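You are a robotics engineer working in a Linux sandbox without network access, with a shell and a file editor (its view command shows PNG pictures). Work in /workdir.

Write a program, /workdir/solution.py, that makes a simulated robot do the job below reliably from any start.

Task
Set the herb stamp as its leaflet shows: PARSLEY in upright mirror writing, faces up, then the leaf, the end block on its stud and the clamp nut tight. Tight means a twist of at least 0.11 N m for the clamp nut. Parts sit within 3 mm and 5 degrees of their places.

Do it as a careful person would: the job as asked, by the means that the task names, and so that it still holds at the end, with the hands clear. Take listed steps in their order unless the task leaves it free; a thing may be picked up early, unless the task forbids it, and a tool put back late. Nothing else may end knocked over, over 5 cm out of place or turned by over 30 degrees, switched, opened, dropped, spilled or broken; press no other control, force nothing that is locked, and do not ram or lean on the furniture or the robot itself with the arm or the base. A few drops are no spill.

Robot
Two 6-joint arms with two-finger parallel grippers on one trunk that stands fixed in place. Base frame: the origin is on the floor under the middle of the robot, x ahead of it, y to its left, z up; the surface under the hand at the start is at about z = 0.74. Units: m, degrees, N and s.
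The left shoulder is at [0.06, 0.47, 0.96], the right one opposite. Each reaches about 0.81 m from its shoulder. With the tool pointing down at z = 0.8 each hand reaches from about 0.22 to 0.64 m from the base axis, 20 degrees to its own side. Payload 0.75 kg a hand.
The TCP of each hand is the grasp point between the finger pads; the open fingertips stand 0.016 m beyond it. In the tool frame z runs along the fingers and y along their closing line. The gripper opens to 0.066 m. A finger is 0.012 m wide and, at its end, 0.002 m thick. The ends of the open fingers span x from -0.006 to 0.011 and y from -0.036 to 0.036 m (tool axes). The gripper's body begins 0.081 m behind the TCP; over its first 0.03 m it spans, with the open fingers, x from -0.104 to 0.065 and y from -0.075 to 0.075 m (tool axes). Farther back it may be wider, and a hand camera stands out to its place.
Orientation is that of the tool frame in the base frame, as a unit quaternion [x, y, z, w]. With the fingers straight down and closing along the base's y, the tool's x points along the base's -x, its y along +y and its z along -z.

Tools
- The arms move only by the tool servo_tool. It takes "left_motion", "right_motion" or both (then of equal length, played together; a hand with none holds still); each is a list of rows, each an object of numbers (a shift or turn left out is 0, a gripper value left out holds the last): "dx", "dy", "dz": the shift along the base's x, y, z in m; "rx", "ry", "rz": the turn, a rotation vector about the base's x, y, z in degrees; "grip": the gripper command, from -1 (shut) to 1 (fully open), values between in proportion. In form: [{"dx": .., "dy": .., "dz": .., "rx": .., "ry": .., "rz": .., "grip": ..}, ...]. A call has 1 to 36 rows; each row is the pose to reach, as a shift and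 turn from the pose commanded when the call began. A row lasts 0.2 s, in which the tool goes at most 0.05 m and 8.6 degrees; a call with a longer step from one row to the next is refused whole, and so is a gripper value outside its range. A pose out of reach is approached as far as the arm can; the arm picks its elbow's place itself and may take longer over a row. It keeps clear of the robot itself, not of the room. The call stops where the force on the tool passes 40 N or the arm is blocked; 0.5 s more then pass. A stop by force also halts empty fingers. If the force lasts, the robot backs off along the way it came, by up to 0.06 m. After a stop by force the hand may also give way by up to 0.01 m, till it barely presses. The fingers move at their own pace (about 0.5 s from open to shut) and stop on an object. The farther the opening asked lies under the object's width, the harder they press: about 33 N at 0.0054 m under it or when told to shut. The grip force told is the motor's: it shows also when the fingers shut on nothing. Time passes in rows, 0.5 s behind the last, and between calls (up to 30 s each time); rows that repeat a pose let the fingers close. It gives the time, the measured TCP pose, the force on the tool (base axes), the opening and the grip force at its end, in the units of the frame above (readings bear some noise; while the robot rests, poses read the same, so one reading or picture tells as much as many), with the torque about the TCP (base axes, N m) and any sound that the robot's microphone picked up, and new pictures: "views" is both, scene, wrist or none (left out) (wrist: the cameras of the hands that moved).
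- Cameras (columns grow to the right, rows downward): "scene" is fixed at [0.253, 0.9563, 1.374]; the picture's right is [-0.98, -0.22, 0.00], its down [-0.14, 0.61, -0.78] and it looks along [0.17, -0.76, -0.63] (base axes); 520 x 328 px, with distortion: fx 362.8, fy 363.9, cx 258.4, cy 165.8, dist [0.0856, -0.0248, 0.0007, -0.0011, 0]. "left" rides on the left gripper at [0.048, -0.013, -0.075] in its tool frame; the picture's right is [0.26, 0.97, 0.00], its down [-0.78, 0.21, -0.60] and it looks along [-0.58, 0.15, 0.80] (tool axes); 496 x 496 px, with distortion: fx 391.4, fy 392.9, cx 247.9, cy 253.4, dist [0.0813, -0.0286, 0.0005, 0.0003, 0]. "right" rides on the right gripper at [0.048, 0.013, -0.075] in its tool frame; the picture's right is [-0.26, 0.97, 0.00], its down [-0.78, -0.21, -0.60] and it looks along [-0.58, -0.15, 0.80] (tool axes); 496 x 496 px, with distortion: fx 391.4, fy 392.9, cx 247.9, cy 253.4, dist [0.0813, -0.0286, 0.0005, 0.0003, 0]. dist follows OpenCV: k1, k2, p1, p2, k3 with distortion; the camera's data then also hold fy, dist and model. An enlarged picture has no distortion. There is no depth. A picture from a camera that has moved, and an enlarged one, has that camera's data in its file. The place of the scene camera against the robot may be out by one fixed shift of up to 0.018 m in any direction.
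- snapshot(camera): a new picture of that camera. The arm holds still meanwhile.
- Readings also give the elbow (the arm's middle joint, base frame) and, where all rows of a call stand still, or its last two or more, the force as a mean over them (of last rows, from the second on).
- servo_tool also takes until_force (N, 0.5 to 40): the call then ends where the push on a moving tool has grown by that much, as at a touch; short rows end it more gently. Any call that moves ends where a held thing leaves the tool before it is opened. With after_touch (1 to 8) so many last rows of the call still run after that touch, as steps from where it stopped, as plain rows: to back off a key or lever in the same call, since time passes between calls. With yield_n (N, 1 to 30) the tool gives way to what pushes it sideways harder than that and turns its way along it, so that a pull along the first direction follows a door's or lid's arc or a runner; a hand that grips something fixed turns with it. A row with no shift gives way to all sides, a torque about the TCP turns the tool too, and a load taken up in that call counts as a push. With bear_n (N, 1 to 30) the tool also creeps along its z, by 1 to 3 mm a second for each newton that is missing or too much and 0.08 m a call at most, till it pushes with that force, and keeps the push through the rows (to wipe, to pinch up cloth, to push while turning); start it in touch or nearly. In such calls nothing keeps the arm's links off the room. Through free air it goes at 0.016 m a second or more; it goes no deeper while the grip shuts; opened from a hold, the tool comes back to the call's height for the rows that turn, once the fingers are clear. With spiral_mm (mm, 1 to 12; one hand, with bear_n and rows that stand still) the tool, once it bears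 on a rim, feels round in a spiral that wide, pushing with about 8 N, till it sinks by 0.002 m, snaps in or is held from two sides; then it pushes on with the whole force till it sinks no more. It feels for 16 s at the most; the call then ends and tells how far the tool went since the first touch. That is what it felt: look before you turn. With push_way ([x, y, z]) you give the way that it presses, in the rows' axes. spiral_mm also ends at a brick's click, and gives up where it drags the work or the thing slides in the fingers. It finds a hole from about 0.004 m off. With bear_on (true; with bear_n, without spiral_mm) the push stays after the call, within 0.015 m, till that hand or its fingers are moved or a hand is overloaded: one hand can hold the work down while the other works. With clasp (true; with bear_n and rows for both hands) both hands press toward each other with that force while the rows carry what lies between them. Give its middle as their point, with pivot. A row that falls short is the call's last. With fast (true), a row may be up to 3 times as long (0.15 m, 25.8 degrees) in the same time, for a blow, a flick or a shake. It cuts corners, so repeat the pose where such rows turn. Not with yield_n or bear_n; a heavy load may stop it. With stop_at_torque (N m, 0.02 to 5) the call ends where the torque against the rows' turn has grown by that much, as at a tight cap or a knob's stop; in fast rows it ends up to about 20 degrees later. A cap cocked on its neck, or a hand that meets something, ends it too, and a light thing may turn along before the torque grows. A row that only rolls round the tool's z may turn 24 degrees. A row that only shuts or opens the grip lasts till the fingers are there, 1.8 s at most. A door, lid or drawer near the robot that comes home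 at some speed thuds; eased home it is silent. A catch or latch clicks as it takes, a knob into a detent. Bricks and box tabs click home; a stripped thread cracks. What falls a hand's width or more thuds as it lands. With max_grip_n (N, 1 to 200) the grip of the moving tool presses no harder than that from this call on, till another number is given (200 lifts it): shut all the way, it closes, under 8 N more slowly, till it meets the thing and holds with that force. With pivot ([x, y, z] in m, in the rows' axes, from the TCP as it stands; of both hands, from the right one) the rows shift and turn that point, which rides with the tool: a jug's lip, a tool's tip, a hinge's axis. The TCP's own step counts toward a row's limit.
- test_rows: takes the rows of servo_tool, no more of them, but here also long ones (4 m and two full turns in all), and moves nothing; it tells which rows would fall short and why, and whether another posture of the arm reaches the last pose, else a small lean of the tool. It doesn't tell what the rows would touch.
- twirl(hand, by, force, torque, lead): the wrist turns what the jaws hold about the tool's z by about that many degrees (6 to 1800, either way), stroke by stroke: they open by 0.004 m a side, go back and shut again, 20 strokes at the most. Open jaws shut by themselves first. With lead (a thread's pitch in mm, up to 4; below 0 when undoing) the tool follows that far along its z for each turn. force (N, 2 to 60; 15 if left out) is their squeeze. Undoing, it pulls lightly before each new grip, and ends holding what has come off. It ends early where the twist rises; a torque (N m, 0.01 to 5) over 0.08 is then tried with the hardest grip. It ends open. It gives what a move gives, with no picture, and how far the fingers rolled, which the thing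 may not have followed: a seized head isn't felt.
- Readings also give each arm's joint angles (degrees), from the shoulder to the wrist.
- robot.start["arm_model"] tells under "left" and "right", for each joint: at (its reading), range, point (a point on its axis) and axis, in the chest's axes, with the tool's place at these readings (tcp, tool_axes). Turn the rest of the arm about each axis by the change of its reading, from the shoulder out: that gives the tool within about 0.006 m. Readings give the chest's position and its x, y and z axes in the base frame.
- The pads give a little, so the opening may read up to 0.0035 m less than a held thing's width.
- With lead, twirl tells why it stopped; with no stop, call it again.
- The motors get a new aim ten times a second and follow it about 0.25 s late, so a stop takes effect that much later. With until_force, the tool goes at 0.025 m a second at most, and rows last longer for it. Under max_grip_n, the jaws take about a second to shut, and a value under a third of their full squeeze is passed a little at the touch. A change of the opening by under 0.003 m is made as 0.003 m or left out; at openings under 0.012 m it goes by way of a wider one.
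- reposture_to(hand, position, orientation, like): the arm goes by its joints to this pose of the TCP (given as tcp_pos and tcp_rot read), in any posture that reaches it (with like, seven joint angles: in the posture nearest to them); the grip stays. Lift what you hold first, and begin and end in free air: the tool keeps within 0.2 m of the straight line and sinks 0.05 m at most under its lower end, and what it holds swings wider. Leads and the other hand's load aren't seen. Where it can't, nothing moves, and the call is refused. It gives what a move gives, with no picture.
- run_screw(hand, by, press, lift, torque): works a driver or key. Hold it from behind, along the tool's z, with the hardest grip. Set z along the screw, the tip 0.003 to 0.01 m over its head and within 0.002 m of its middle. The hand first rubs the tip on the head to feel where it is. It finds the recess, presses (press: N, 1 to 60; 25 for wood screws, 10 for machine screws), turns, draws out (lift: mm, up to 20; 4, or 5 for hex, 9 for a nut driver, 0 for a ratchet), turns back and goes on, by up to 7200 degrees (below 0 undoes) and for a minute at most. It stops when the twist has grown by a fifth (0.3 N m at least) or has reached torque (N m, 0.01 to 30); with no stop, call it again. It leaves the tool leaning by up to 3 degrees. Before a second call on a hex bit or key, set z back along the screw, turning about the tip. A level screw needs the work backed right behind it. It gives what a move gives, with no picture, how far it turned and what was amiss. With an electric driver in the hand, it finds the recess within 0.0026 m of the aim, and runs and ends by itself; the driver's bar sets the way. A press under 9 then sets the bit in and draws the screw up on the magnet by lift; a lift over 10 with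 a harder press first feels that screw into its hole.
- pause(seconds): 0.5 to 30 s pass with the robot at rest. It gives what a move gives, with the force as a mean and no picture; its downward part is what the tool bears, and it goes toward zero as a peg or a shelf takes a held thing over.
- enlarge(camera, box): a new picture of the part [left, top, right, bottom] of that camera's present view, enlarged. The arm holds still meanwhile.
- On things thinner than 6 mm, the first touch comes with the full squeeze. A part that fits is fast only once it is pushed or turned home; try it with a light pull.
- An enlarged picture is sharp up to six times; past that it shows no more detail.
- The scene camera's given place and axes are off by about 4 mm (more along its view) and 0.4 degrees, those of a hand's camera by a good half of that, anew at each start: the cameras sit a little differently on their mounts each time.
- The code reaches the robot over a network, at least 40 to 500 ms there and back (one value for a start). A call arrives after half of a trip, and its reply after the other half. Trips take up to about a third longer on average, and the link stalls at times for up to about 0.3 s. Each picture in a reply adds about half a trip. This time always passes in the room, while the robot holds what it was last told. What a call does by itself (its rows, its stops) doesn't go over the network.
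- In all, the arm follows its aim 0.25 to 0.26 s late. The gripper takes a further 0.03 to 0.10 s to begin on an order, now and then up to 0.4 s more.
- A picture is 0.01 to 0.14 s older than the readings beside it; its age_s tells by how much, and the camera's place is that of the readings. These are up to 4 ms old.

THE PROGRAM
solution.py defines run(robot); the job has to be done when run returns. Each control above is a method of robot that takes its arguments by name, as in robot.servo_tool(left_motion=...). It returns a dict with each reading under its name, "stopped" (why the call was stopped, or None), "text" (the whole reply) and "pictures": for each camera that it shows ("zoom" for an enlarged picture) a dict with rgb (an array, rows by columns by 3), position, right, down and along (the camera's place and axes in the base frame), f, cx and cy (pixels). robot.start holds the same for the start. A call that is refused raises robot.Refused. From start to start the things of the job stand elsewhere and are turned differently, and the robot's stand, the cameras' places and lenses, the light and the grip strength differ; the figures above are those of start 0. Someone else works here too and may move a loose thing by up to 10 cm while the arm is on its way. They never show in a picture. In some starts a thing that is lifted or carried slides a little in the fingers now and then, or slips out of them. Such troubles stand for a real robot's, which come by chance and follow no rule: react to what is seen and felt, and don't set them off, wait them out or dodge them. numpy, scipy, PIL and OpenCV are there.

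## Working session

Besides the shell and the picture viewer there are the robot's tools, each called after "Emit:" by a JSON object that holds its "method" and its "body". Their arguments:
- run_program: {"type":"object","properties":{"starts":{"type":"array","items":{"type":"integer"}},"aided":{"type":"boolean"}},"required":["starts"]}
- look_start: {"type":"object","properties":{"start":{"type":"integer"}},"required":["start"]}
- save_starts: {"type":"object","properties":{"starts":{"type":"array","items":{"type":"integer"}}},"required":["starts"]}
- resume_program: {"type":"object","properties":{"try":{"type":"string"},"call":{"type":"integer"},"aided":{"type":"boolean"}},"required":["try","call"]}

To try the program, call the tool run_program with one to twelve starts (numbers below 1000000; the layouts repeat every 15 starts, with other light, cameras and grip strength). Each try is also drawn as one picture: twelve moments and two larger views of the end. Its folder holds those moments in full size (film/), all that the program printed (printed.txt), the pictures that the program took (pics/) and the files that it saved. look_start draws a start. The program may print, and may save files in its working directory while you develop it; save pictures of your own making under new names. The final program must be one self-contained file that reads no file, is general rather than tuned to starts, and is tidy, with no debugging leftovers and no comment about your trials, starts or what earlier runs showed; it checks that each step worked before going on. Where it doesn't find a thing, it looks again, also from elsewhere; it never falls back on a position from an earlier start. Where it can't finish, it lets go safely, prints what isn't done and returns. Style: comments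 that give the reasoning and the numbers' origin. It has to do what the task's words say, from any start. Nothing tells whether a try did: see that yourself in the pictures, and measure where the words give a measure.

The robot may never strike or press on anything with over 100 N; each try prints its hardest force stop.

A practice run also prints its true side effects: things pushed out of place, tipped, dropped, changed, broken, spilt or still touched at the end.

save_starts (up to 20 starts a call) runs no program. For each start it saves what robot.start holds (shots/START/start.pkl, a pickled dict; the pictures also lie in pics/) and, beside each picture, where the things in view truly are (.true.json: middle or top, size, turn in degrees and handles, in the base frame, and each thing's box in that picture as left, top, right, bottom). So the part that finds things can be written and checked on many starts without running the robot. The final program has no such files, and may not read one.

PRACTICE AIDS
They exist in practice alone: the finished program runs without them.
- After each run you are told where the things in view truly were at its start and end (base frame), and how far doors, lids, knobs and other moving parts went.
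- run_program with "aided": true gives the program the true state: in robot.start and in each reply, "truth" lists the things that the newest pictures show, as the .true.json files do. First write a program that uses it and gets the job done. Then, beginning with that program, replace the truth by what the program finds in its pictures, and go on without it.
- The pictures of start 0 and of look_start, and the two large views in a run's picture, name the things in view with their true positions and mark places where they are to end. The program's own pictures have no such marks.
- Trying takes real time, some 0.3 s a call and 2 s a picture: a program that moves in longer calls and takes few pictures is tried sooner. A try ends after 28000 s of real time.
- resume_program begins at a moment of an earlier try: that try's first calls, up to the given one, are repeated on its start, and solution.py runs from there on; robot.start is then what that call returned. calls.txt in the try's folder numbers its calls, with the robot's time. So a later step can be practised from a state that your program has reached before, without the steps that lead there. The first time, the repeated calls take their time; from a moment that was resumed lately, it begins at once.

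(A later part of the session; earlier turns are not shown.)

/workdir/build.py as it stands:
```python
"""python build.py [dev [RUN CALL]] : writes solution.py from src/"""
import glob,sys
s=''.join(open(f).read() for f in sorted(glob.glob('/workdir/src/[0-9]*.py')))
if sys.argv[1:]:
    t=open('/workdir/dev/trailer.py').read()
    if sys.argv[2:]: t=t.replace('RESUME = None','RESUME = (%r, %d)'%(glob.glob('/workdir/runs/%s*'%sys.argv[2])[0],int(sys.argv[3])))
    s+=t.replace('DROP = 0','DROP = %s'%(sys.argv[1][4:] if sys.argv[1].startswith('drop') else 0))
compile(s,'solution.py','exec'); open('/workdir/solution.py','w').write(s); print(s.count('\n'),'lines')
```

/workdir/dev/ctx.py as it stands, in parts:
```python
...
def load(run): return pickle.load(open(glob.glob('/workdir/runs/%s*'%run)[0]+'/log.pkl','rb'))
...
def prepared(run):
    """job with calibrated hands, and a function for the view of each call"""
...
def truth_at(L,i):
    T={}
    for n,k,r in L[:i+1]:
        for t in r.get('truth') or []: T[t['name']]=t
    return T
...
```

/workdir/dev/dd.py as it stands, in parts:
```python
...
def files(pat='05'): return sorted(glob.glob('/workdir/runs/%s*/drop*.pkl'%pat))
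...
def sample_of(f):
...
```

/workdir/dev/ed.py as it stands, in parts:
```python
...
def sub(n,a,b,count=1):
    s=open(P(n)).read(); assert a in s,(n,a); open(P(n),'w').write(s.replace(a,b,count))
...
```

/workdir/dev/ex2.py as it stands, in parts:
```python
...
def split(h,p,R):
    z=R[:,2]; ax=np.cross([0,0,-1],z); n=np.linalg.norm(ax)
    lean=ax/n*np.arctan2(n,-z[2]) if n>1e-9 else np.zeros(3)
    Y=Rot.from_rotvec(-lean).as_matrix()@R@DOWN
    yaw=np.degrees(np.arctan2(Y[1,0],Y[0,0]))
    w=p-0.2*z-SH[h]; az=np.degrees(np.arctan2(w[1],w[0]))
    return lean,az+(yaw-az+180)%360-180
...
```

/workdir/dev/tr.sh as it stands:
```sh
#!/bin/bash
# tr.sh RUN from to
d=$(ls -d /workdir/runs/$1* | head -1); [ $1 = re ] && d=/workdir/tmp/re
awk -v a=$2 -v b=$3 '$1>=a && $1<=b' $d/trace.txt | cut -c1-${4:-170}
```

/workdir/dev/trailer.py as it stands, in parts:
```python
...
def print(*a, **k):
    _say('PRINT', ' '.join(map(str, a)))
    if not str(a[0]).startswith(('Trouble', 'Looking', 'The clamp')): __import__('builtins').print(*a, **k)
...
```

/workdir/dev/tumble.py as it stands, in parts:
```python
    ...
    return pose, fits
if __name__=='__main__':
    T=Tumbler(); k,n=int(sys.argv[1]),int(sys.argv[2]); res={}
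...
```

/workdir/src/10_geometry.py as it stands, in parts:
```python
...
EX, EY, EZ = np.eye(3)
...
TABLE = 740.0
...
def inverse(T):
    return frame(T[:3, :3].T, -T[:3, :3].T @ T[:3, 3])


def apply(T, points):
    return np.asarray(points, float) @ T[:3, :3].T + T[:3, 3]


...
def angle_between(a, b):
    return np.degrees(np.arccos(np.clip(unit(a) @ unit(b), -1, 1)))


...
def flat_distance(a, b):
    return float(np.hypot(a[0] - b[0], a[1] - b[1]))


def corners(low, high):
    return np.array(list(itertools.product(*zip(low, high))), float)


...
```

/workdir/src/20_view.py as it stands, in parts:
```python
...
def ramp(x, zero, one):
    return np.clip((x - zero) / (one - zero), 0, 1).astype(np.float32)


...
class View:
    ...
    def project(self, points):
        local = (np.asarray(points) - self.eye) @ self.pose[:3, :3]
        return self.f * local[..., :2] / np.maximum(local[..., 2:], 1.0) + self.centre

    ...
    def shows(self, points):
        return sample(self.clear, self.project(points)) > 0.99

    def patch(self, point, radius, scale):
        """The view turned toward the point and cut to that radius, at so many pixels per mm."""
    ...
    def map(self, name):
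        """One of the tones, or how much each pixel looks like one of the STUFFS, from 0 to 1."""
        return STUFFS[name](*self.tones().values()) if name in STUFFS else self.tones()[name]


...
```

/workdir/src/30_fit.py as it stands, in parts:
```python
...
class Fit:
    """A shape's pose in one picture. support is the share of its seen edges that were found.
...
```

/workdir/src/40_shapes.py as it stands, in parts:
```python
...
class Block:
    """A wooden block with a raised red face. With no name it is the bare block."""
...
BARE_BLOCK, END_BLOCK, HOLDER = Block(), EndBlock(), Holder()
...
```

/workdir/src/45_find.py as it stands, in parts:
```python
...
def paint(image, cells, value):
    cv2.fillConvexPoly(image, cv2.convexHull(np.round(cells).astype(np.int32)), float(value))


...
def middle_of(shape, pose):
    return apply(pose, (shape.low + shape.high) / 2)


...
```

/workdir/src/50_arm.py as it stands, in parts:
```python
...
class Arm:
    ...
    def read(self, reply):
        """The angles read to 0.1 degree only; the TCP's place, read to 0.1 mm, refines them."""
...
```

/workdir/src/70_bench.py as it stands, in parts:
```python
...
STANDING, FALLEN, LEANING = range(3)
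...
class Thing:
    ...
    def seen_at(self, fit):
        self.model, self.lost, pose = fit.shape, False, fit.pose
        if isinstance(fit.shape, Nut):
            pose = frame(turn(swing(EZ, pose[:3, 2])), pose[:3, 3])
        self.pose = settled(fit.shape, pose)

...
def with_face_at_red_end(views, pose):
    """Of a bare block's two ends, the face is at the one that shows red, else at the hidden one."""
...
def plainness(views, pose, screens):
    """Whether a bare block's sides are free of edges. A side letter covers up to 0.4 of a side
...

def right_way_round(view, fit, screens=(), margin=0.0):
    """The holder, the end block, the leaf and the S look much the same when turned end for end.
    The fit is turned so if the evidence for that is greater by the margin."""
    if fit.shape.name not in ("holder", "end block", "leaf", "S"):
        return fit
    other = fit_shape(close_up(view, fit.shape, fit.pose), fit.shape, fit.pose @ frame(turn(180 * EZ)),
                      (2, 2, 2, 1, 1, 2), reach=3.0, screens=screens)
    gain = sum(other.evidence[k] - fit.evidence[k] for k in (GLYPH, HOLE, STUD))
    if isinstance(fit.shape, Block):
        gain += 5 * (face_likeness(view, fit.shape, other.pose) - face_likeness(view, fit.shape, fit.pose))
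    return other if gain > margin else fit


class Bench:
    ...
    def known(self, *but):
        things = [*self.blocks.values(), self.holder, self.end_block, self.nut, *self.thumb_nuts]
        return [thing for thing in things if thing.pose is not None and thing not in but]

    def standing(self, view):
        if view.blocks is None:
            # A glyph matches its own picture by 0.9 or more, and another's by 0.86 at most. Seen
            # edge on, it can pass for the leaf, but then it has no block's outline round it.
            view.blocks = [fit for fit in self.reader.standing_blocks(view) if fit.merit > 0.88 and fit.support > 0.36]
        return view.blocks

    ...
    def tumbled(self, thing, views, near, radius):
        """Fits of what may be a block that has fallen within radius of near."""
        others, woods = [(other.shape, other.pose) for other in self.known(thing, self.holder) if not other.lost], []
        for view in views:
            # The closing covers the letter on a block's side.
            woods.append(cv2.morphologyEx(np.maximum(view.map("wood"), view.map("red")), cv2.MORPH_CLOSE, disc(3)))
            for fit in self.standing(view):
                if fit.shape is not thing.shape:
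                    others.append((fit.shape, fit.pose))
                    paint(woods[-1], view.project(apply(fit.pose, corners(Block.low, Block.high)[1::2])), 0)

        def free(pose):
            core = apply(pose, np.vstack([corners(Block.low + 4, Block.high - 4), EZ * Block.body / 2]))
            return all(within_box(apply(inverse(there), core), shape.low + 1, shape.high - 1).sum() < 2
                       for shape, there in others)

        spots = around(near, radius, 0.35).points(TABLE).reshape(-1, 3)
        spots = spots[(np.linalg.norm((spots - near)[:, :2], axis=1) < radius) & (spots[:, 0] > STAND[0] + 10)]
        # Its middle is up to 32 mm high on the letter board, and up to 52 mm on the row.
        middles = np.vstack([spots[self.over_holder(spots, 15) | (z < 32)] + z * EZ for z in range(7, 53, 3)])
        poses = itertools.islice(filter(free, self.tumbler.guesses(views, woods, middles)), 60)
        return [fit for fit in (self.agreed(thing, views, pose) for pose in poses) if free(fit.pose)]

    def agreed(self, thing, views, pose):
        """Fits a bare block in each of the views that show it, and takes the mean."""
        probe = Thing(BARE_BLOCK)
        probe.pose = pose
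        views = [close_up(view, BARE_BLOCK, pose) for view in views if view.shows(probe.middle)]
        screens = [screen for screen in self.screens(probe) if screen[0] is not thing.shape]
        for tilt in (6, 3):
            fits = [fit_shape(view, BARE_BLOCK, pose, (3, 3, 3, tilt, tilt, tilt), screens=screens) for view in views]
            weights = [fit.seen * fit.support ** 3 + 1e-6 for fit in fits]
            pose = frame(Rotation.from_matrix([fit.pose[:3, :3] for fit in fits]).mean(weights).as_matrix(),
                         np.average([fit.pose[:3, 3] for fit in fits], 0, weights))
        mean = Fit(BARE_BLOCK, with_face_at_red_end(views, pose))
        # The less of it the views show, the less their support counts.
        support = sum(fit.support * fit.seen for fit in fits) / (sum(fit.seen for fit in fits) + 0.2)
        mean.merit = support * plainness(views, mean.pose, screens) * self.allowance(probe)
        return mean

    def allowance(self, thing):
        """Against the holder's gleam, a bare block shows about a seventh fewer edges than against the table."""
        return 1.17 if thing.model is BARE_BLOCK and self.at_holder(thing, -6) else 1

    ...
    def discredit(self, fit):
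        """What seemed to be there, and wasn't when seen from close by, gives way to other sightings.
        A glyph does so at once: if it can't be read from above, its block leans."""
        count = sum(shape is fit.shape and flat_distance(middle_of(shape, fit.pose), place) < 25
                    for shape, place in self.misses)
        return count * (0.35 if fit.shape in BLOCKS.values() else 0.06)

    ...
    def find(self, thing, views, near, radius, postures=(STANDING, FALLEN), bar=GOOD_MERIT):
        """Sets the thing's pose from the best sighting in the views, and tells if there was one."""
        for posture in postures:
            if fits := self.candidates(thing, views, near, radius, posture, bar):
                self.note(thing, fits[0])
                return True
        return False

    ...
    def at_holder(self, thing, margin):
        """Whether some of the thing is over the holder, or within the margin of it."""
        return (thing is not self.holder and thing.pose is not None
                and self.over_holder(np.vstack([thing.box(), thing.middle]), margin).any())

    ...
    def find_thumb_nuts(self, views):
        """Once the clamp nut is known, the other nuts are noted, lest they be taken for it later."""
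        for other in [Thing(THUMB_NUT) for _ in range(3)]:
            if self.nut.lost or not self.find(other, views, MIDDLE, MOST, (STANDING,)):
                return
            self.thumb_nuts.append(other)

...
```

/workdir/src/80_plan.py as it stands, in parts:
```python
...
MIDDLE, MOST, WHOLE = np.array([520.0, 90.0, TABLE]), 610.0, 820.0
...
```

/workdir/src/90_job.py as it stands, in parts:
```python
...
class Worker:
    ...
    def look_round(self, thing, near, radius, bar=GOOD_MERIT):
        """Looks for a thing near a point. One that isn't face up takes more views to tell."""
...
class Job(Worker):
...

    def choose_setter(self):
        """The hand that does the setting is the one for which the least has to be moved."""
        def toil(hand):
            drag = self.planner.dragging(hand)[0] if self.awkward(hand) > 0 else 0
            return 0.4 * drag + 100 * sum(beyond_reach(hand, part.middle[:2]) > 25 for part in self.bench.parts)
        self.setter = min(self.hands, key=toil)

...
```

```bash
cd /workdir/dev && cat sc.py; for d in ../runs/05[3-9]* ../runs/06*; do n=$(grep -c "look_round.* 40 0" $d/trace.txt 2>/dev/null); [ "$n" != "0" ] && echo -n "$(basename $d):$n "; done; sed -n '/def map/,/^    def [a-z]*(/p' ../src/20_view*; grep -n "def paint" -A8 ../src/*
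```

```text
"""cache first surveys of the layouts with a lying block -> tmp/sv_RUN.pkl"""
from dd import *
k,n=int(sys.argv[1]),int(sys.argv[2])
runs=[r.split('/')[-1] for r in sorted(glob.glob('/workdir/runs/053*')) if int(r.split('start')[1])%15 in (5,7,10) and os.path.exists(r+'/log.pkl') and r[-12:] not in ('046_start215','047_start215','051_start232')]
runs=[r for r in runs if not os.path.exists('/workdir/tmp/sv_%s.pkl'%r)]
for run in runs[k::n]:
    try: job,L,first,V=prepared(run)
    except Exception as e: say(run,repr(e)); continue
    b=job.bench; views=[V(i) for i in first if i<=int([l for l in open(glob.glob('/workdir/runs/'+run)[0]+'/trace.txt') if 'find_fallen' in l][0].split()[0])]
    for name in b.in_pockets: b.find(b.blocks[name],views,MIDDLE,MOST,(STANDING,))
    loose=[t for t in (b.holder,*b.parts) if not b.find(t,views,MIDDLE,MOST,(STANDING,))]
    b.find_thumb_nuts(views)
    T=truth_at(L,first[-1]); T.update({k:v for k,v in truth_at(L,first[-1]+40).items() if k not in T}); D['rec'].truth=T
    def tr(thing):
        for n_,t in T.items():
            if n_ in (thing.name,'stamp '+thing.name,thing.name+' block','letter %s block'%thing.name.lower()): return t
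    things={x.name:(x.pose,x.lost,x.in_place,tr(x)) for x in [*b.blocks.values(),b.holder,b.end_block,b.nut]}
    pk=lambda v:(np.clip(v.rgb/v.hand.gains,0,255).round().astype(np.uint8),v.hand.gains,v.f,v.centre,v.pose,(v.clear>0.5))
    t=tr(loose[0]) if loose else None
    say(run,[x.name for x in loose],t and (t['centre'],t['tilt']),len(views),flush=True)
    if t: pickle.dump(dict(name=loose[0].name,true=t,c=np.array(t['centre'])*1000,sets=[[pk(v) for v in views]],near=[],things=things,thumbs=[x.pose for x in b.thumb_nuts],bare=None),open('/workdir/tmp/sv_%s.pkl'%run,'wb'))
053_start202:1 053_start215:1 053_start220:1 053_start232:4 053_start235:1 053_start245:1 054_start267:8 054_start269:17 055_start269:4 056_start275:1 056_start277:1 056_start280:1 058_start290:1 060_start305:1 060_start307:1 060_start310:1 061_start320:1 061_start322:45 061_start325:1     def map(self, name):
        """One of the tones, or how much each pixel looks like one of the STUFFS, from 0 to 1."""
        return STUFFS[name](*self.tones().values()) if name in STUFFS else self.tones()[name]


def bleached(light):
    """Wood and brass that face a lamp lose their colour as they near white."""
    return np.maximum(light - 5.3, 0)


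# Of the logarithms of red over green, green over blue, and brightness, with bounds read off the
# hands' pictures. The blocks' wood is yellower than the letter board's, and paler than brass.
STUFFS = {
    "red": lambda rg, gb, light: ramp(rg - 0.7 * np.maximum(gb, 0), 0.15, 0.5),
    "wood": lambda rg, gb, light: (ramp(rg + gb + 2.2 * bleached(light), 0.12, 0.3)
                                   * ramp(gb - rg, -0.08, -0.02) * ramp(gb - rg, 0.45, 0.28)),
    "brass": lambda rg, gb, light: ramp(gb + 2.5 * bleached(light), 0.15, 0.6),
    "steel": lambda rg, gb, light: ramp(np.abs(rg) + np.abs(gb), 0.25, 0.1) * ramp(light, 5.4, 5.0),
}
../src/45_find.py:31:def paint(image, cells, value):
../src/45_find.py-32-    cv2.fillConvexPoly(image, cv2.convexHull(np.round(cells).astype(np.int32)), float(value))
../src/45_find.py-33-
../src/45_find.py-34-
../src/45_find.py-35-def correlation(a, b):
../src/45_find.py-36-    a, b = a - a.mean(), b - b.mean()
../src/45_find.py-37-    return float(a @ b / (np.linalg.norm(a) * np.linalg.norm(b) + 1e-6))
../src/45_find.py-38-
../src/45_find.py-39-
```

```bash
cd /workdir/dev && cat > lr.py <<'E'
"""cache the first look_round at a lying block -> tmp/lr_RUN.pkl"""
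from dd import *
k,n=int(sys.argv[1]),int(sys.argv[2])
runs='053_start202 053_start215 053_start220 053_start232 053_start235 053_start245 056_start275 056_start277 056_start280 058_start290 060_start305 060_start307 060_start310 061_start320 061_start322 061_start325'.split()
for run in runs[k::n]:
    job,L,first,V=prepared(run)
    lines=open('/workdir/runs/%s/trace.txt'%run).read().split('\n')
    a=int([l for l in lines if 'find_fallen' in l][0].split()[0]); e=int([l for l in lines if 'choose_setter' in l][0].split()[0])
    b=job.bench; views=[V(i) for i in first if i<=a]
    for name in b.in_pockets: b.find(b.blocks[name],views,MIDDLE,MOST,(STANDING,))
    loose=[t for t in (b.holder,*b.parts) if not b.find(t,views,MIDDLE,MOST,(STANDING,))]
    b.find_thumb_nuts(views)
    T=truth_at(L,e); D['rec'].truth=T
    def tr(thing):
        for n_,t in T.items():
            if n_ in (thing.name,'stamp '+thing.name,thing.name+' block','letter %s block'%thing.name.lower()): return t
    things={x.name:(x.pose,x.lost,x.in_place,tr(x)) for x in [*b.blocks.values(),b.holder,b.end_block,b.nut]}
    pk=lambda v:(np.clip(v.rgb/v.hand.gains,0,255).round().astype(np.uint8),v.hand.gains,v.f,v.centre,v.pose,(v.clear>0.5))
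    t=tr(loose[0]); close=[V(i) for i in first if a<i<=e][:6]
    say(run,[x.name for x in loose],t and (t['centre'],t['tilt']),len(close),flush=True)
    pickle.dump(dict(name=loose[0].name,true=t,c=np.array(t['centre'])*1000,sets=[[pk(v) for v in close]],near=[],things=things,thumbs=[x.pose for x in b.thumb_nuts],bare=None),open('/workdir/tmp/lr_%s.pkl'%run,'wb'))
E
export OMP_NUM_THREADS=1; (timeout 550 python lr.py 0 2 & timeout 550 python lr.py 1 2; wait)
```

```text
053_start202 ['S'] ([0.471, 0.164, 0.751], 90) 5
053_start215 ['L'] ([0.581, 0.153, 0.748], 90) 5
053_start232 ['S'] ([0.471, 0.164, 0.751], 90) 6
053_start220 ['L'] ([0.656, 0.188, 0.751], 90) 4
053_start245 ['L'] ([0.581, 0.153, 0.748], 90) 5
053_start235 ['L'] ([0.656, 0.188, 0.751], 90) 4
056_start277 ['S'] ([0.471, 0.164, 0.751], 90) 5
056_start275 ['L'] ([0.581, 0.153, 0.748], 90) 6
058_start290 ['L'] ([0.581, 0.153, 0.748], 90) 5
056_start280 ['L'] ([0.656, 0.188, 0.751], 90) 4
060_start307 ['S'] ([0.471, 0.164, 0.751], 90) 5
060_start305 ['L'] ([0.581, 0.153, 0.748], 90) 5
061_start320 ['L'] ([0.581, 0.153, 0.748], 90) 4
060_start310 ['L'] ([0.656, 0.188, 0.751], 90) 4
061_start325 ['L'] ([0.656, 0.188, 0.751], 90) 5
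061_start322 ['S'] ([0.471, 0.164, 0.751], 90) 5
```

```bash
cd /workdir/dev && cat > tc.py <<'E'
"""candidates near the truth for lr_ and drop samples -> tmp/tc_TAG.pkl"""
from dd import *
k,n=int(sys.argv[1]),int(sys.argv[2])
fs=sorted(glob.glob('/workdir/tmp/lr_0*.pkl'))+files()
for f in fs[k::n]:
    d,b,th=sample_of(f); t0=time.time()
    if not isinstance(th.shape,Block): continue
    views=sum(d['sets'],[])
    fits=b.tumbled(th,views,d['c'],40)
    pickle.dump([(f_.pose,f_.merit) for f_ in fits],open('/workdir/tmp/tc_%s%s.pkl'%('lr' if 'lr_' in f else '',d['tag']),'wb'))
E
export OMP_NUM_THREADS=1; time (timeout 560 python tc.py 0 2 & timeout 560 python tc.py 1 2; wait); ls ../tmp/tc_* | wc -l
```

```text
52
real	3m9.781s
user	5m26.184s
sys	0m5.897s
```

```bash
cd /workdir/dev && cat > td.py <<'E'
from dd import *
def stray_red(b,th,views,pose):
    """mm2 of red round the block that its face doesn't cover, mean over views"""
    mid=middle_of(BARE_BLOCK,pose); out=[]
    for view in views:
        if not view.shows(mid): continue
        p=view.patch(mid,24,2.0)
        red=p.map('red')*p.clear
        for fit in b.standing(view):
            if fit.shape is not th.shape: paint(red,p.project(apply(fit.pose,corners(Block.low-(2,2,-25),Block.high+2))),0)
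        for o in b.known(th,b.holder):
            if isinstance(o.shape,Block) and not o.lost: paint(red,p.project(apply(o.pose,corners(Block.low-(2,2,-25),Block.high+2))),0)
        tot=red.sum()/4
        face=np.zeros_like(red); paint(face,p.project(apply(pose,corners(np.array([-8.5,-11,26.]),Block.high+(0,0,1)))),1)
        if apply(inverse(pose),view.eye)[2]<Block.body: paint(face,p.project(apply(pose,corners(Block.low+1.5,np.array([7,9.5,26.])))),0)
        out.append(((red*(1-face)).sum()/4,tot))
    return np.mean(out,0)
if __name__=='__main__':
  k,n=int(sys.argv[1]),int(sys.argv[2]); R={}
  fs=sorted(glob.glob('/workdir/tmp/lr_0*.pkl'))+files()
  for f in fs[k::n]:
    d,b,th=sample_of(f)
    if not isinstance(th.shape,Block): continue
    views=sum(d['sets'],[]); tag=('lr' if 'lr_' in f else '')+d['tag']
    C=sorted(pickle.load(open('/workdir/tmp/tc_%s.pkl'%tag,'rb')),key=lambda c:-c[1])
    rows=[]
    for pose,m in C[:14]:
        if m<0.4: break
        e=np.linalg.norm(middle_of(BARE_BLOCK,pose)-d['c'])
        rows.append(dict(m=m,e=e,tilt=angle_between(pose[:3,2],EZ),flat=np.abs(pose[2,:3]).max(),ax=np.argmax(np.abs(pose[2,:3])),low=apply(pose,corners(Block.low,(8.5,11,27.25)))[:,2].min()-TABLE,red=stray_red(b,th,views,pose),pose=pose))
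    R[tag]=(d['true'],d['on'],rows)
  pickle.dump(R,open('/workdir/tmp/td_%d.pkl'%k,'wb'))
E
export OMP_NUM_THREADS=1; time (timeout 560 python td.py 0 2 & timeout 560 python td.py 1 2; wait)
cat > te.py <<'E'
import pickle,numpy as np
R={}
for k in (0,1): R.update(pickle.load(open('/workdir/tmp/td_%d.pkl'%k,'rb')))
for tag,(t,on,rows) in sorted(R.items()):
    if not rows: print(tag,'none'); continue
    good=lambda r:abs(r['tilt']-t['tilt'])<12 and r['e']<14
    g=[r for r in rows if good(r)]; w=[r for r in rows if not good(r)]
    f=lambda r:'m%.2f e%2.0f t%3.0f f%.2f z%3.0f red%3.0f/%3.0f'%(r['m'],r['e'],r['tilt'],r['flat'],r['low'],*r['red'])
    print('%-9s %s t%3d z%.0f'%(tag[:9],'ON' if on else '  ',t['tilt'],t['centre'][2]*1000-740),'|',f(g[0]) if g else '-'*37,'|',f(w[0]) if w else '','<<<' if not good(rows[0]) else '')
E
python te.py
```

```text
239.0        t 90 z8 | m0.81 e 3 t 88 f1.00 z  1 red  0/  9 |  
239.1        t 90 z11 | m0.79 e 4 t 91 f1.00 z  3 red  0/ 70 | m0.62 e 4 t176 f1.00 z  1 red 59/ 71 
239.2     ON t 58 z25 | m0.69 e 2 t 64 f0.90 z  6 red  0/ 38 | m0.66 e 1 t165 f0.97 z  9 red 36/ 37 
239.3        t 90 z8 | m0.81 e 3 t 88 f1.00 z -1 red  0/  2 | m0.70 e14 t134 f0.72 z  6 red  1/  2 
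239.4     ON t  0 z31 | m0.86 e 1 t  1 f1.00 z 17 red  0/ 47 | m0.48 e32 t 91 f0.84 z 14 red  2/  2 
239.5        t 90 z8 | m0.84 e 4 t 88 f1.00 z -0 red 17/ 18 |  
243.0     ON t 90 z27 | m0.75 e 4 t 89 f1.00 z 19 red  0/ 72 | m0.66 e 8 t116 f0.89 z  6 red 42/ 84 
243.1        t 90 z8 | m0.84 e 4 t 89 f1.00 z  2 red  0/ 14 | m0.79 e 4 t153 f0.89 z -6 red 15/ 15 
243.2     ON t 90 z27 | m0.95 e 2 t 88 f1.00 z 15 red  0/  0 | m0.73 e 4 t171 f0.99 z 14 red  0/  0 
243.3        t 90 z11 | m0.78 e 1 t 90 f1.00 z -0 red  0/ 20 | m0.59 e 3 t166 f0.97 z -4 red 17/ 20 
243.4     ON t 90 z21 | m0.86 e 2 t 89 f0.82 z  8 red  0/  5 | m0.64 e17 t 93 f0.91 z -1 red  5/  6 
243.5        t 90 z11 | m0.82 e 2 t 90 f1.00 z -1 red  0/ 17 | m0.53 e 2 t176 f1.00 z -3 red 13/ 17 
246.0        t 90 z8 | m0.85 e 4 t 87 f0.98 z -7 red  0/ 18 | m0.60 e20 t165 f0.96 z 10 red 15/ 15 
246.1        t 90 z11 | m0.83 e 1 t 90 f1.00 z  0 red  0/ 74 | m0.69 e 3 t180 f1.00 z -4 red 59/ 76 
246.2     ON t 63 z24 | m0.75 e 2 t 68 f0.93 z  7 red  0/ 58 | m0.69 e 8 t169 f0.98 z  3 red 46/ 60 
246.3        t  0 z15 | m0.55 e13 t  8 f0.99 z  9 red 15/111 | m0.52 e13 t 47 f0.73 z  7 red 59/112 
246.4     ON t 54 z25 | m0.89 e 1 t 54 f0.81 z  7 red  6/ 45 | m0.56 e38 t 92 f0.89 z 16 red  6/  6 
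246.5        t 90 z11 | m0.85 e 2 t 91 f1.00 z -2 red  0/ 76 | m0.71 e 2 t177 f1.00 z -0 red 67/ 74 
251.0        t 90 z8 | m0.84 e 1 t 92 f1.00 z -1 red  0/ 26 | m0.52 e41 t 91 f0.87 z -2 red  0/  0 
251.1     ON t 90 z19 | m0.85 e 3 t 90 f1.00 z  5 red  0/  3 | m0.67 e30 t 92 f0.98 z -3 red  1/  4 
251.2        t 90 z11 | m0.79 e 3 t 91 f1.00 z  2 red  0/ 81 | m0.52 e14 t 90 f1.00 z 11 red  6/ 76 
251.3     ON t 60 z24 | m0.88 e 1 t 61 f0.87 z  8 red  3/ 34 | m0.73 e 2 t 47 f0.73 z  6 red  3/ 34 
251.4        t 90 z11 | m0.85 e 2 t 88 f1.00 z -2 red  0/  6 | m0.73 e 3 t157 f0.92 z -2 red  3/  6 
253.0        t 90 z11 | m0.85 e 3 t 90 f1.00 z -2 red  0/  6 | m0.68 e 5 t163 f0.96 z -6 red  6/  6 
253.1        t 90 z11 | m0.88 e 2 t 91 f1.00 z -2 red  0/ 21 | m0.76 e 4 t169 f0.98 z  1 red 14/ 20 
253.2        t180 z15 | m0.83 e 2 t179 f1.00 z  1 red  0/  0 | m0.67 e15 t117 f0.89 z 15 red  0/  0 
253.3     ON t 90 z19 | m0.85 e 5 t 90 f1.00 z  4 red  0/  0 | m0.60 e28 t 79 f0.98 z -2 red  0/  0 
253.4        t 90 z11 | m0.82 e 1 t 88 f1.00 z  1 red  0/ 69 | m0.81 e 4 t120 f0.87 z -3 red 27/ 70 
253.5     ON t 90 z8 | m0.85 e 3 t 88 f1.00 z -2 red  0/  3 |  
253.6     ON t104 z27 | m0.93 e 1 t103 f0.97 z 13 red  0/  2 | m0.81 e 3 t173 f0.99 z 14 red  2/  2 
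254.0     ON t 90 z27 | m0.81 e 2 t 88 f1.00 z 14 red  0/  4 | m0.72 e 4 t113 f0.92 z  9 red  2/  4 
254.1        t 90 z8 | m0.82 e 2 t 94 f1.00 z -2 red  0/ 49 | m0.43 e24 t169 f0.98 z 15 red 31/ 45 
254.2        t 90 z8 | m0.78 e 6 t 87 f1.00 z  4 red  0/ 28 | m0.71 e 7 t138 f0.74 z -2 red 29/ 29 
254.3     ON t  0 z31 | ------------------------------------- | m0.78 e18 t  8 f0.99 z -2 red  8/139 <<<
254.4        t  0 z15 | m0.81 e 1 t  0 f1.00 z -1 red  0/ 73 | m0.46 e 4 t 22 f0.93 z -2 red  0/ 72 
254.5        t 90 z8 | m0.86 e 1 t 95 f1.00 z -1 red 15/ 60 | m0.53 e44 t114 f0.91 z 12 red 19/ 33 
lr202        t 90 z11 | m0.77 e 6 t 95 f1.00 z -6 red  0/ 58 | m0.81 e 6 t151 f0.88 z -3 red 56/ 56 <<<
lr215        t 90 z8 | m0.72 e 9 t 96 f0.99 z -1 red  0/ 25 | m0.57 e42 t 93 f0.86 z  8 red  0/  0 
lr220        t 90 z11 | m0.68 e 6 t 88 f1.00 z  1 red  0/  0 | m0.54 e 3 t172 f0.99 z -2 red  0/  0 
lr232 none
lr235        t 90 z11 | m0.77 e 7 t 88 f1.00 z -0 red  0/  0 | m0.43 e23 t168 f0.98 z 15 red  0/  0 
lr245        t 90 z8 | m0.80 e 7 t 93 f1.00 z  1 red  0/ 27 | m0.55 e42 t155 f0.91 z  5 red  0/  0 
lr275        t 90 z8 | m0.74 e 4 t 90 f1.00 z  0 red  0/ 22 | m0.64 e42 t 91 f0.90 z 17 red  0/  0 
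lr277        t 90 z11 | m0.76 e 1 t 94 f1.00 z -0 red  0/ 61 | m0.77 e 6 t151 f0.87 z -2 red 56/ 61 <<<
lr280        t 90 z11 | m0.88 e 7 t 88 f1.00 z  1 red  0/  0 | m0.63 e 5 t173 f0.99 z -2 red  0/  0 
lr290        t 90 z8 | m0.84 e 4 t 93 f1.00 z -0 red  0/ 22 | m0.58 e39 t 89 f0.85 z  1 red  0/  0 
lr305        t 90 z8 | m0.84 e 9 t 93 f1.00 z  0 red  0/ 33 | m0.62 e44 t 87 f0.87 z 12 red  0/  0 
lr307        t 90 z11 | m0.78 e 3 t 94 f1.00 z -3 red  0/ 58 | m0.71 e 6 t152 f0.89 z -3 red 58/ 58 
lr310        t 90 z11 | m0.77 e 7 t 88 f1.00 z  0 red  0/  0 | m0.58 e 5 t170 f0.98 z -2 red  0/  0 
lr320        t 90 z8 | m0.80 e 6 t 92 f1.00 z  2 red  0/ 26 | m0.58 e16 t 84 f0.99 z 13 red  0/ 24 
lr322        t 90 z11 | m0.75 e 2 t 95 f1.00 z -1 red  0/ 73 | m0.78 e 6 t148 f0.85 z -2 red 71/ 74 <<<
lr325        t 90 z11 | m0.88 e 7 t 88 f1.00 z -1 red  0/  0 | m0.71 e 3 t172 f0.99 z -4 red  0/  0 
real	0m41.570s
user	1m20.230s
sys	0m0.594s
```

```bash
cd /workdir/dev && cat ed.py | head -30; grep -n "misses" ../src/*; cat > _e.py <<'E'
from ed import *
sub('70','''def right_way_round(''','''def stray_red(views, middle, poses):
    """The square millimetres of red round a point that aren't the faces of blocks in these poses."""
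    face, areas = corners((-9.5, -12, Block.body - 1.5), (9.5, 12, Block.high[2] + 1)), [0.0]
    for patch in (view.patch(middle, 24, 2.0) for view in views):
        red = patch.map("red") * patch.clear
        for pose in poses:
            paint(red, patch.project(apply(pose, face)), 0)
        areas.append(red.sum() / 2.0 ** 2)
    return sum(areas) / max(len(views), 1)


def right_way_round(''')
sub('70','''        return [fit for fit in (self.agreed(thing, views, pose) for pose in poses) if free(fit.pose)]

    def agreed(self, thing, views, pose):
''','''        blocks = [there for shape, there in others if isinstance(shape, Block)]
        return [fit for fit in (self.agreed(thing, views, pose, blocks) for pose in poses) if free(fit.pose)]

    def agreed(self, thing, views, pose, other_blocks):
''')
sub('70','''        mean.merit = support * plainness(views, mean.pose, screens) * self.allowance(probe)
''','''        mean.merit = support * plainness(views, mean.pose, screens) * self.allowance(probe)
        # A bright side's outline also fits a block that is tipped by 60 degrees, but that leaves the
        # face unexplained, which shows with up to 75 square millimetres.
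        stray = stray_red(views, middle_of(BARE_BLOCK, pose), [mean.pose, *other_blocks])
        mean.merit *= 1 - 0.3 * ramp(stray, 5, 45)
''')
E
python _e.py
cat > tf.py <<'E'
from dd import *
k,n=int(sys.argv[1]),int(sys.argv[2])
fs=sorted(glob.glob('/workdir/tmp/lr_0*.pkl'))+files()
for f in fs[k::n]:
    d,b,th=sample_of(f)
    if not isinstance(th.shape,Block): continue
    views=sum(d['sets'],[]); tag=('lr' if 'lr_' in f else '')+d['tag']; t=d['true']
    rows=[dict(m=x.merit,e=np.linalg.norm(middle_of(BARE_BLOCK,x.pose)-d['c']),tilt=angle_between(x.pose[:3,2],EZ)) for x in sorted(b.tumbled(th,views,d['c'],40),key=lambda x:-x.merit)]
    if not rows: say(tag,'none'); continue
    good=lambda r:abs(r['tilt']-t['tilt'])<12 and r['e']<14
    g=[r for r in rows if good(r)]; w=[r for r in rows if not good(r)]
    f=lambda r:'m%.2f e%2.0f t%3.0f'%(r['m'],r['e'],r['tilt'])
    say('%-6s %s t%3d'%(tag[:9],'ON' if d['on'] else '  ',t['tilt']),'|',f(g[0]) if g else '-'*14,'|',f(w[0]) if w else '','<<<' if not good(rows[0]) else '',flush=True)
E
export OMP_NUM_THREADS=1; (timeout 560 python tf.py 0 2 > ../tmp/a0.txt & timeout 560 python tf.py 1 2 > ../tmp/a1.txt; wait); sort ../tmp/a0.txt ../tmp/a1.txt
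```

```text
import os; os.chdir('/workdir')
import glob
def P(n): return glob.glob('/workdir/src/%s*.py'%n)[0]
def sub(n,a,b,count=1):
    s=open(P(n)).read(); assert a in s,(n,a); open(P(n),'w').write(s.replace(a,b,count))
def cut(n,a,b,new=''):
    s=open(P(n)).read(); i=s.index(a); j=s.index(b,i+1) if b else len(s); open(P(n),'w').write(s[:i]+new+s[j:])
../src/70_bench.py:162:        # misses are the shapes that a close look failed to find, and where they were expected.
../src/70_bench.py:163:        self.thumb_nuts, self.misses, self.floor = [], [], None
../src/70_bench.py:292:                    for shape, place in self.misses)
../src/70_bench.py:351:            self.misses.append((thing.model, thing.middle))
239.0     t 90 | m0.81 e 3 t 88 | m0.25 e30 t121 
239.1     t 90 | m0.79 e 4 t 91 | m0.61 e 4 t176 
239.2  ON t 58 | m0.69 e 2 t 64 | m0.66 e 1 t165 
239.3     t 90 | m0.81 e 3 t 88 | m0.70 e14 t134 
239.4  ON t  0 | m0.86 e 1 t  1 | m0.48 e32 t 91 
239.5     t 90 | m0.79 e 4 t 88 | m0.35 e13 t141 
243.0  ON t 90 | m0.75 e 4 t 89 | m0.62 e20 t 91 
243.1     t 90 | m0.84 e 4 t 89 | m0.73 e 4 t153 
243.2  ON t 90 | m0.95 e 2 t 88 | m0.73 e 4 t171 
243.3     t 90 | m0.78 e 1 t 90 | m0.58 e 3 t166 
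243.4  ON t 90 | m0.86 e 2 t 89 | m0.64 e17 t 93 
243.5     t 90 | m0.82 e 2 t 90 | m0.53 e 2 t176 
246.0     t 90 | m0.85 e 4 t 87 | m0.56 e20 t165 
246.1     t 90 | m0.83 e 1 t 90 | m0.68 e 3 t180 
246.2  ON t 63 | m0.75 e 2 t 68 | m0.65 e 3 t138 
246.3     t  0 | m0.54 e 6 t  5 | m0.37 e13 t 47 
246.4  ON t 54 | m0.89 e 1 t 54 | m0.56 e38 t 92 
246.5     t 90 | m0.85 e 2 t 91 | m0.71 e 2 t177 
251.0     t 90 | m0.84 e 1 t 92 | m0.52 e41 t 91 
251.1  ON t 90 | m0.85 e 3 t 90 | m0.67 e30 t 92 
251.2     t 90 | m0.79 e 3 t 91 | m0.51 e14 t 90 
251.3  ON t 60 | m0.88 e 1 t 61 | m0.73 e 2 t 47 
251.4     t 90 | m0.85 e 2 t 88 | m0.73 e 3 t157 
253.0     t 90 | m0.85 e 3 t 90 | m0.68 e 5 t163 
253.1     t 90 | m0.88 e 2 t 91 | m0.72 e 4 t169 
253.2     t180 | m0.83 e 2 t179 | m0.67 e15 t117 
253.3  ON t 90 | m0.85 e 5 t 90 | m0.60 e28 t 79 
253.4     t 90 | m0.82 e 1 t 88 | m0.74 e 4 t120 
253.5  ON t 90 | m0.85 e 3 t 88 | m0.28 e22 t112 
253.6  ON t104 | m0.93 e 1 t103 | m0.81 e 3 t173 
254.0  ON t 90 | m0.81 e 2 t 88 | m0.72 e 4 t113 
254.1     t 90 | m0.82 e 2 t 94 | m0.43 e24 t169 
254.2     t 90 | m0.78 e 6 t 87 | m0.67 e 3 t103 
254.3  ON t  0 | -------------- | m0.78 e18 t  8 <<<
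254.4     t  0 | m0.81 e 1 t  0 | m0.46 e 4 t 22 
254.5     t 90 | m0.81 e 1 t 95 | m0.49 e44 t114 
lr202     t 90 | m0.77 e 6 t 95 | m0.73 e 6 t108 
lr215     t 90 | m0.72 e 9 t 96 | m0.57 e42 t 93 
lr220     t 90 | m0.68 e 6 t 88 | m0.54 e 3 t172 
lr232 none
lr235     t 90 | m0.77 e 7 t 88 | m0.43 e23 t168 
lr245     t 90 | m0.80 e 7 t 93 | m0.55 e42 t155 
lr275     t 90 | m0.74 e 4 t 90 | m0.64 e42 t 91 
lr277     t 90 | m0.76 e 1 t 94 | m0.68 e 4 t110 
lr280     t 90 | m0.88 e 7 t 88 | m0.63 e 5 t173 
lr290     t 90 | m0.84 e 4 t 93 | m0.58 e39 t 89 
lr305     t 90 | m0.84 e 9 t 93 | m0.62 e44 t 87 
lr307     t 90 | m0.78 e 3 t 94 | m0.70 e 4 t108 
lr310     t 90 | m0.77 e 7 t 88 | m0.58 e 5 t170 
lr320     t 90 | m0.80 e 6 t 92 | m0.58 e16 t 84 
lr322     t 90 | m0.75 e 2 t 95 | m0.67 e 5 t107 
lr325     t 90 | m0.88 e 7 t 88 | m0.71 e 3 t172 
```

```bash
cd /workdir/dev && cat > _e.py <<'E'
from ed import *
sub('70','''        mean = Fit(BARE_BLOCK, with_face_at_red_end(views, pose))
''','''        mean = Fit(BARE_BLOCK, with_face_at_red_end(views, pose))
        probe.seen_at(mean)
''')
sub('70','''        stray = stray_red(views, middle_of(BARE_BLOCK, pose), [mean.pose, *other_blocks])
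        mean.merit *= 1 - 0.3 * ramp(stray, 5, 45)
''','''        mean.merit *= 1 - 0.3 * ramp(stray_red(views, probe.middle, [mean.pose, *other_blocks]), 5, 45)
        # Away from the holder, there is little for it to lean on.
        mean.merit *= 0.92 if probe.askew and not self.at_holder(probe, 5) else 1
''')
sub('70','''        count = sum(shape is fit.shape and flat_distance(middle_of(shape, fit.pose), place) < 25
                    for shape, place in self.misses)
''','''        ups = [pose[2, :3] for shape, pose in self.misses
               if shape is fit.shape and flat_distance(middle_of(shape, fit.pose), middle_of(shape, pose)) < 25]
        # It may well be there, but with another side up.
        count = sum(1 if np.abs(up) @ np.abs(fit.pose[2, :3]) > 0.97 else 0.3 for up in ups)
''')
sub('70','self.misses.append((thing.model, thing.middle))','self.misses.append((thing.model, thing.pose))')
sub('70','failed to find, and where they were expected.','failed to find, and the poses they were expected in.')
E
python _e.py; export OMP_NUM_THREADS=1; (timeout 560 python tf.py 0 2 > ../tmp/a0.txt & timeout 560 python tf.py 1 2 > ../tmp/a1.txt; wait); sort ../tmp/a0.txt ../tmp/a1.txt | awk '{printf "%s;  ", $0} NR%2==0{print ""}'
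```

```text
239.0     t 90 | m0.81 e 3 t 88 | m0.25 e30 t121 ;  239.1     t 90 | m0.79 e 4 t 91 | m0.61 e 4 t176 ;  
239.2  ON t 58 | m0.69 e 2 t 64 | m0.66 e 1 t165 ;  239.3     t 90 | m0.81 e 3 t 88 | m0.64 e14 t134 ;  
239.4  ON t  0 | m0.86 e 1 t  1 | m0.48 e32 t 91 ;  239.5     t 90 | m0.74 e 4 t 88 | m0.32 e13 t141 ;  
243.0  ON t 90 | m0.75 e 4 t 89 | m0.62 e20 t 91 ;  243.1     t 90 | m0.84 e 4 t 89 | m0.67 e 4 t153 ;  
243.2  ON t 90 | m0.95 e 2 t 88 | m0.73 e 4 t171 ;  243.3     t 90 | m0.78 e 1 t 90 | m0.53 e 3 t166 ;  
243.4  ON t 90 | m0.86 e 2 t 89 | m0.64 e17 t 93 ;  243.5     t 90 | m0.82 e 2 t 90 | m0.53 e 2 t176 ;  
246.0     t 90 | m0.85 e 4 t 87 | m0.51 e20 t165 ;  246.1     t 90 | m0.83 e 1 t 90 | m0.68 e 2 t177 ;  
246.2  ON t 63 | m0.75 e 2 t 68 | m0.66 e 3 t138 ;  246.3     t  0 | m0.54 e 6 t  5 | m0.34 e13 t 47 ;  
246.4  ON t 54 | m0.89 e 1 t 54 | m0.56 e38 t 92 ;  246.5     t 90 | m0.85 e 2 t 91 | m0.71 e 2 t177 ;  
251.0     t 90 | m0.84 e 1 t 92 | m0.52 e41 t 91 ;  251.1  ON t 90 | m0.85 e 3 t 90 | m0.67 e30 t 92 ;  
251.2     t 90 | m0.79 e 3 t 91 | m0.51 e14 t 90 ;  251.3  ON t 60 | m0.88 e 1 t 61 | m0.73 e 2 t 47 ;  
251.4     t 90 | m0.85 e 2 t 88 | m0.67 e 3 t157 ;  253.0     t 90 | m0.85 e 3 t 90 | m0.62 e 5 t163 ;  
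253.1     t 90 | m0.88 e 2 t 91 | m0.67 e 4 t169 ;  253.2     t180 | m0.83 e 2 t179 | m0.61 e 2 t118 ;  
253.3  ON t 90 | m0.85 e 5 t 90 | m0.60 e28 t 79 ;  253.4     t 90 | m0.82 e 1 t 88 | m0.69 e 4 t120 ;  
253.5  ON t 90 | m0.85 e 3 t 88 | m0.28 e22 t112 ;  253.6  ON t104 | m0.93 e 1 t103 | m0.81 e 3 t173 ;  
254.0  ON t 90 | m0.81 e 2 t 88 | m0.72 e 4 t113 ;  254.1     t 90 | m0.82 e 2 t 94 | m0.39 e24 t169 ;  
254.2     t 90 | m0.78 e 6 t 87 | m0.62 e 3 t103 ;  254.3  ON t  0 | -------------- | m0.78 e18 t  8 <<<;  
254.4     t  0 | m0.81 e 1 t  0 | m0.42 e 4 t 22 ;  254.5     t 90 | m0.80 e 1 t 95 | m0.45 e44 t114 ;  
lr202     t 90 | m0.77 e 6 t 95 | m0.67 e 6 t108 ;  lr215     t 90 | m0.72 e 9 t 96 | m0.53 e42 t 93 ;  
lr220     t 90 | m0.68 e 6 t 88 | m0.54 e 3 t172 ;  lr232 none;  
lr235     t 90 | m0.77 e 7 t 88 | m0.40 e23 t168 ;  lr245     t 90 | m0.80 e 7 t 93 | m0.50 e42 t155 ;  
lr275     t 90 | m0.74 e 4 t 90 | m0.59 e42 t 91 ;  lr277     t 90 | m0.76 e 1 t 94 | m0.62 e 4 t110 ;  
lr280     t 90 | m0.88 e 7 t 88 | m0.63 e 5 t173 ;  lr290     t 90 | m0.84 e 4 t 93 | m0.53 e39 t 89 ;  
lr305     t 90 | m0.84 e 9 t 93 | m0.57 e44 t 87 ;  lr307     t 90 | m0.78 e 3 t 94 | m0.64 e 4 t108 ;  
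lr310     t 90 | m0.77 e 7 t 88 | m0.53 e 5 t170 ;  lr320     t 90 | m0.80 e 6 t 92 | m0.58 e16 t 84 ;  
lr322     t 90 | m0.75 e 2 t 95 | m0.62 e 5 t107 ;  lr325     t 90 | m0.88 e 7 t 88 | m0.71 e 3 t172 ;  
```

```bash
cd /workdir && bash dev/tr.sh 061_start316 30 50 170 | grep -v "move\|offsets" | head -40;  bash dev/tr.sh 061_start317 60 72 170 | cut -c1-170 | head -40; grep -n "Looking\|found \|Trouble" runs/061_start317/trace.txt runs/061_start316/trace.txt | cut -c1-150
```

```text
  38   more_landmarks left
  38   more_landmarks right
  38    look_over [413.4  87.5 767.3] 190 980.00 (right)
  44   find_fallen end block (15) 610.00 0.68
  44  holder [493.7  45.1 748.5] y6 up1.0 true [491  45 758] y6 t0
  44  P [405.6 106.9 750.7] y11 up1.0 true [403 108 755] y11 t0
  44  A [349.8 184.4 752.6] y143 up1.0 true [346 181 755] y143 t0
  44  R [418.1 255.2 751.5] y37 up1.0 true [416 255 755] y37 t0
  44  S [416.8 150.4 754.9] y-45 up1.0 true [414 149 755] y-45 t0
  44  L [484.3 -85.8 755.9] y95 up1.0 true [481 -85 755] y95 t0
  44  E [582.9 121.2 752.5] y-45 up1.0 true [579 122 755] y-44 t0
  44  Y [665.9 361.5 753.8] y97 up1.0 true [662 360 755] y97 t0
  44  leaf [533.3 117.8 750.6] y-4 up1.0 true [528 117 755] y-3 t0
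  44  end block None  true [429 -41 748] y-166 t0
  44  clamp nut [ 469.3 -144.7  744.6] y-0 up1.0 true [ 466 -145  746] y164 t0
  44  seek end block
  44   PRINT Looking for the end block
  44    survey 955.00 610.00 0.68
  44     look_over [520.  90. 740.] 610.00 955.00
  60    track P sup 0.74 seen 1.00 d [-0.5 -1.9 2.0|0.3 2.6 -0.2] -> [399.8 255.8 739.5|0.3 2.6 -110.0]
  60    seen P [399.5 255.1 754.3] y-110.0 true [403 253 755] y-110 t0
  61    move l [399.2 255.3 768.4|y-20.0 l5.0] off [ 1.   0.2 -0.1] F [ 0.7 -0.2  0. ] w35.0
  62    track P sup 0.79 seen 1.00 d [0.4 -0.3 0.9|0.4 0.2 -0.7] -> [399.1 254.9 740.4|0.4 0.2 -110.7]
  62    seen P [398.9 254.8 755.3] y-110.7 true [403 253 755] y-110 t0
  63    grip 0 w15.9 f33 [400.6 254.8 768.5|y-20.2 l5.2]
  63  put_down left [376.0 -28.0 740.0|-0.0 0.0 -150.0]
  64    STOP stopped in row 6 (left hand): the held thing left the tool; the commanded pose is now the measured one
  64    move l [376.8 -29.4 828.1|y-60.0 l5.0] off [ 27.4 253.6   2.5] F [-1.7  1.8  1.3] w0.0
  64 PRINT Trouble: stopped in row 6 (left hand): the held thing left the tool; the commanded pose is now the measured one
  64 recover
  65   grip 20 w20.0 f0 [404.2 224.3 830.4|y-24.9 l4.9]
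  65  seek P
  65   PRINT Looking for the P
  65   look_round P [402.7 224.8 817.4] 200 0.68
  65    look_over [402.7 224.8 817.4] 130 955.00
  66      renewed left [404.1 224.3 830.5|y-24.9 l4.9] 193.30
  67      move l [282.3 283.6 955.0|y-40.0 l20.0] off [-1.2  0.1  1.5] F [-0.2 -1.   0.6] w66.0
  69      move l [244.0 315.7 955.0|y-40.0 l20.0] off [ 0.1 -1.  -1. ] F [ 1.2 -0.8  0.4] w66.0
  70    look_over [402.7 224.8 817.4] 200 980.00
  71      move l [280.1 88.9 980.0|y-35.0 l20.0] off [-0.3  0.6  0.3] F [-1.5  1.5  0. ] w66.0
runs/061_start317/trace.txt:77:  64 PRINT Trouble: stopped in row 6 (left hand): the held thing left the tool; the commanded pose is now the measured 
runs/061_start317/trace.txt:81:  65   PRINT Looking for the P
runs/061_start317/trace.txt:91:  76  found P [383.2 266.3 751.4|-100.8 -8.2 58.4] true [370 271 751] y-121 t90
runs/061_start317/trace.txt:122: 102   PRINT Looking for the P
runs/061_start317/trace.txt:130: 113  found P [286.0 -3.6 753.0|90.0 -0.0 -7.5] true [284 -17 751] y-8 t90
runs/061_start317/trace.txt:151: 128   PRINT Looking for the P
runs/061_start317/trace.txt:156: 133  found P [383.1 -21.7 737.0|-0.0 0.0 67.2] true [382 -23 755] y70 t0
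runs/061_start317/trace.txt:170: 140 PRINT Trouble: stopped in row 4 (right hand): the held thing left the tool; the commanded pose is now the measure
runs/061_start317/trace.txt:174: 141   PRINT Looking for the P
runs/061_start317/trace.txt:184: 154  found P [380.2 -29.2 751.6|70.2 -90.0 0.0] true [375 -42 748] y74 t90
runs/061_start317/trace.txt:208: 171   PRINT Looking for the P
runs/061_start317/trace.txt:214: 180  found P [374.4 -27.1 735.6|0.0 0.0 160.2] true [373 -29 755] y161 t0
runs/061_start317/trace.txt:508: 346 PRINT Trouble: the L is not where it was
runs/061_start317/trace.txt:511: 346   PRINT Looking for the L
runs/061_start317/trace.txt:517: 353  found L [430.4 -47.5 739.4|-0.0 -0.0 70.0] true [432 -48 755] y69 t0
runs/061_start316/trace.txt:47:  44   PRINT Looking for the end block
runs/061_start316/trace.txt:79:  81  found end block [433.4 -40.2 742.9|-0.0 0.0 -166.5] true [429 -41 748] y-166 t0
runs/061_start316/trace.txt:525: 289 PRINT Trouble: stopped in row 5 (left hand): the held thing left the tool; the commanded pose is now the measured
runs/061_start316/trace.txt:529: 290   PRINT Looking for the Y
runs/061_start316/trace.txt:539: 304  found Y [406.8 331.7 745.9|90.6 -90.0 0.0] true [403 315 748] y-93 t90
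runs/061_start316/trace.txt:575: 320   PRINT Looking for the Y
runs/061_start316/trace.txt:580: 326  found Y [393.3 292.6 738.1|-0.0 0.0 81.7] true [390 292 755] y80 t0
```

```bash
cd /workdir && grep -n "stray_red" src/70_bench.py && rm -rf snap/src_062 && cp -r src snap/src_062 && python build.py dev && awk 'length>120' src/*.py | head
```

```text
138:def stray_red(views, middle, poses):
257:        mean.merit *= 1 - 0.3 * ramp(stray_red(views, probe.middle, [mean.pose, *other_blocks]), 5, 45)
2668 lines
```

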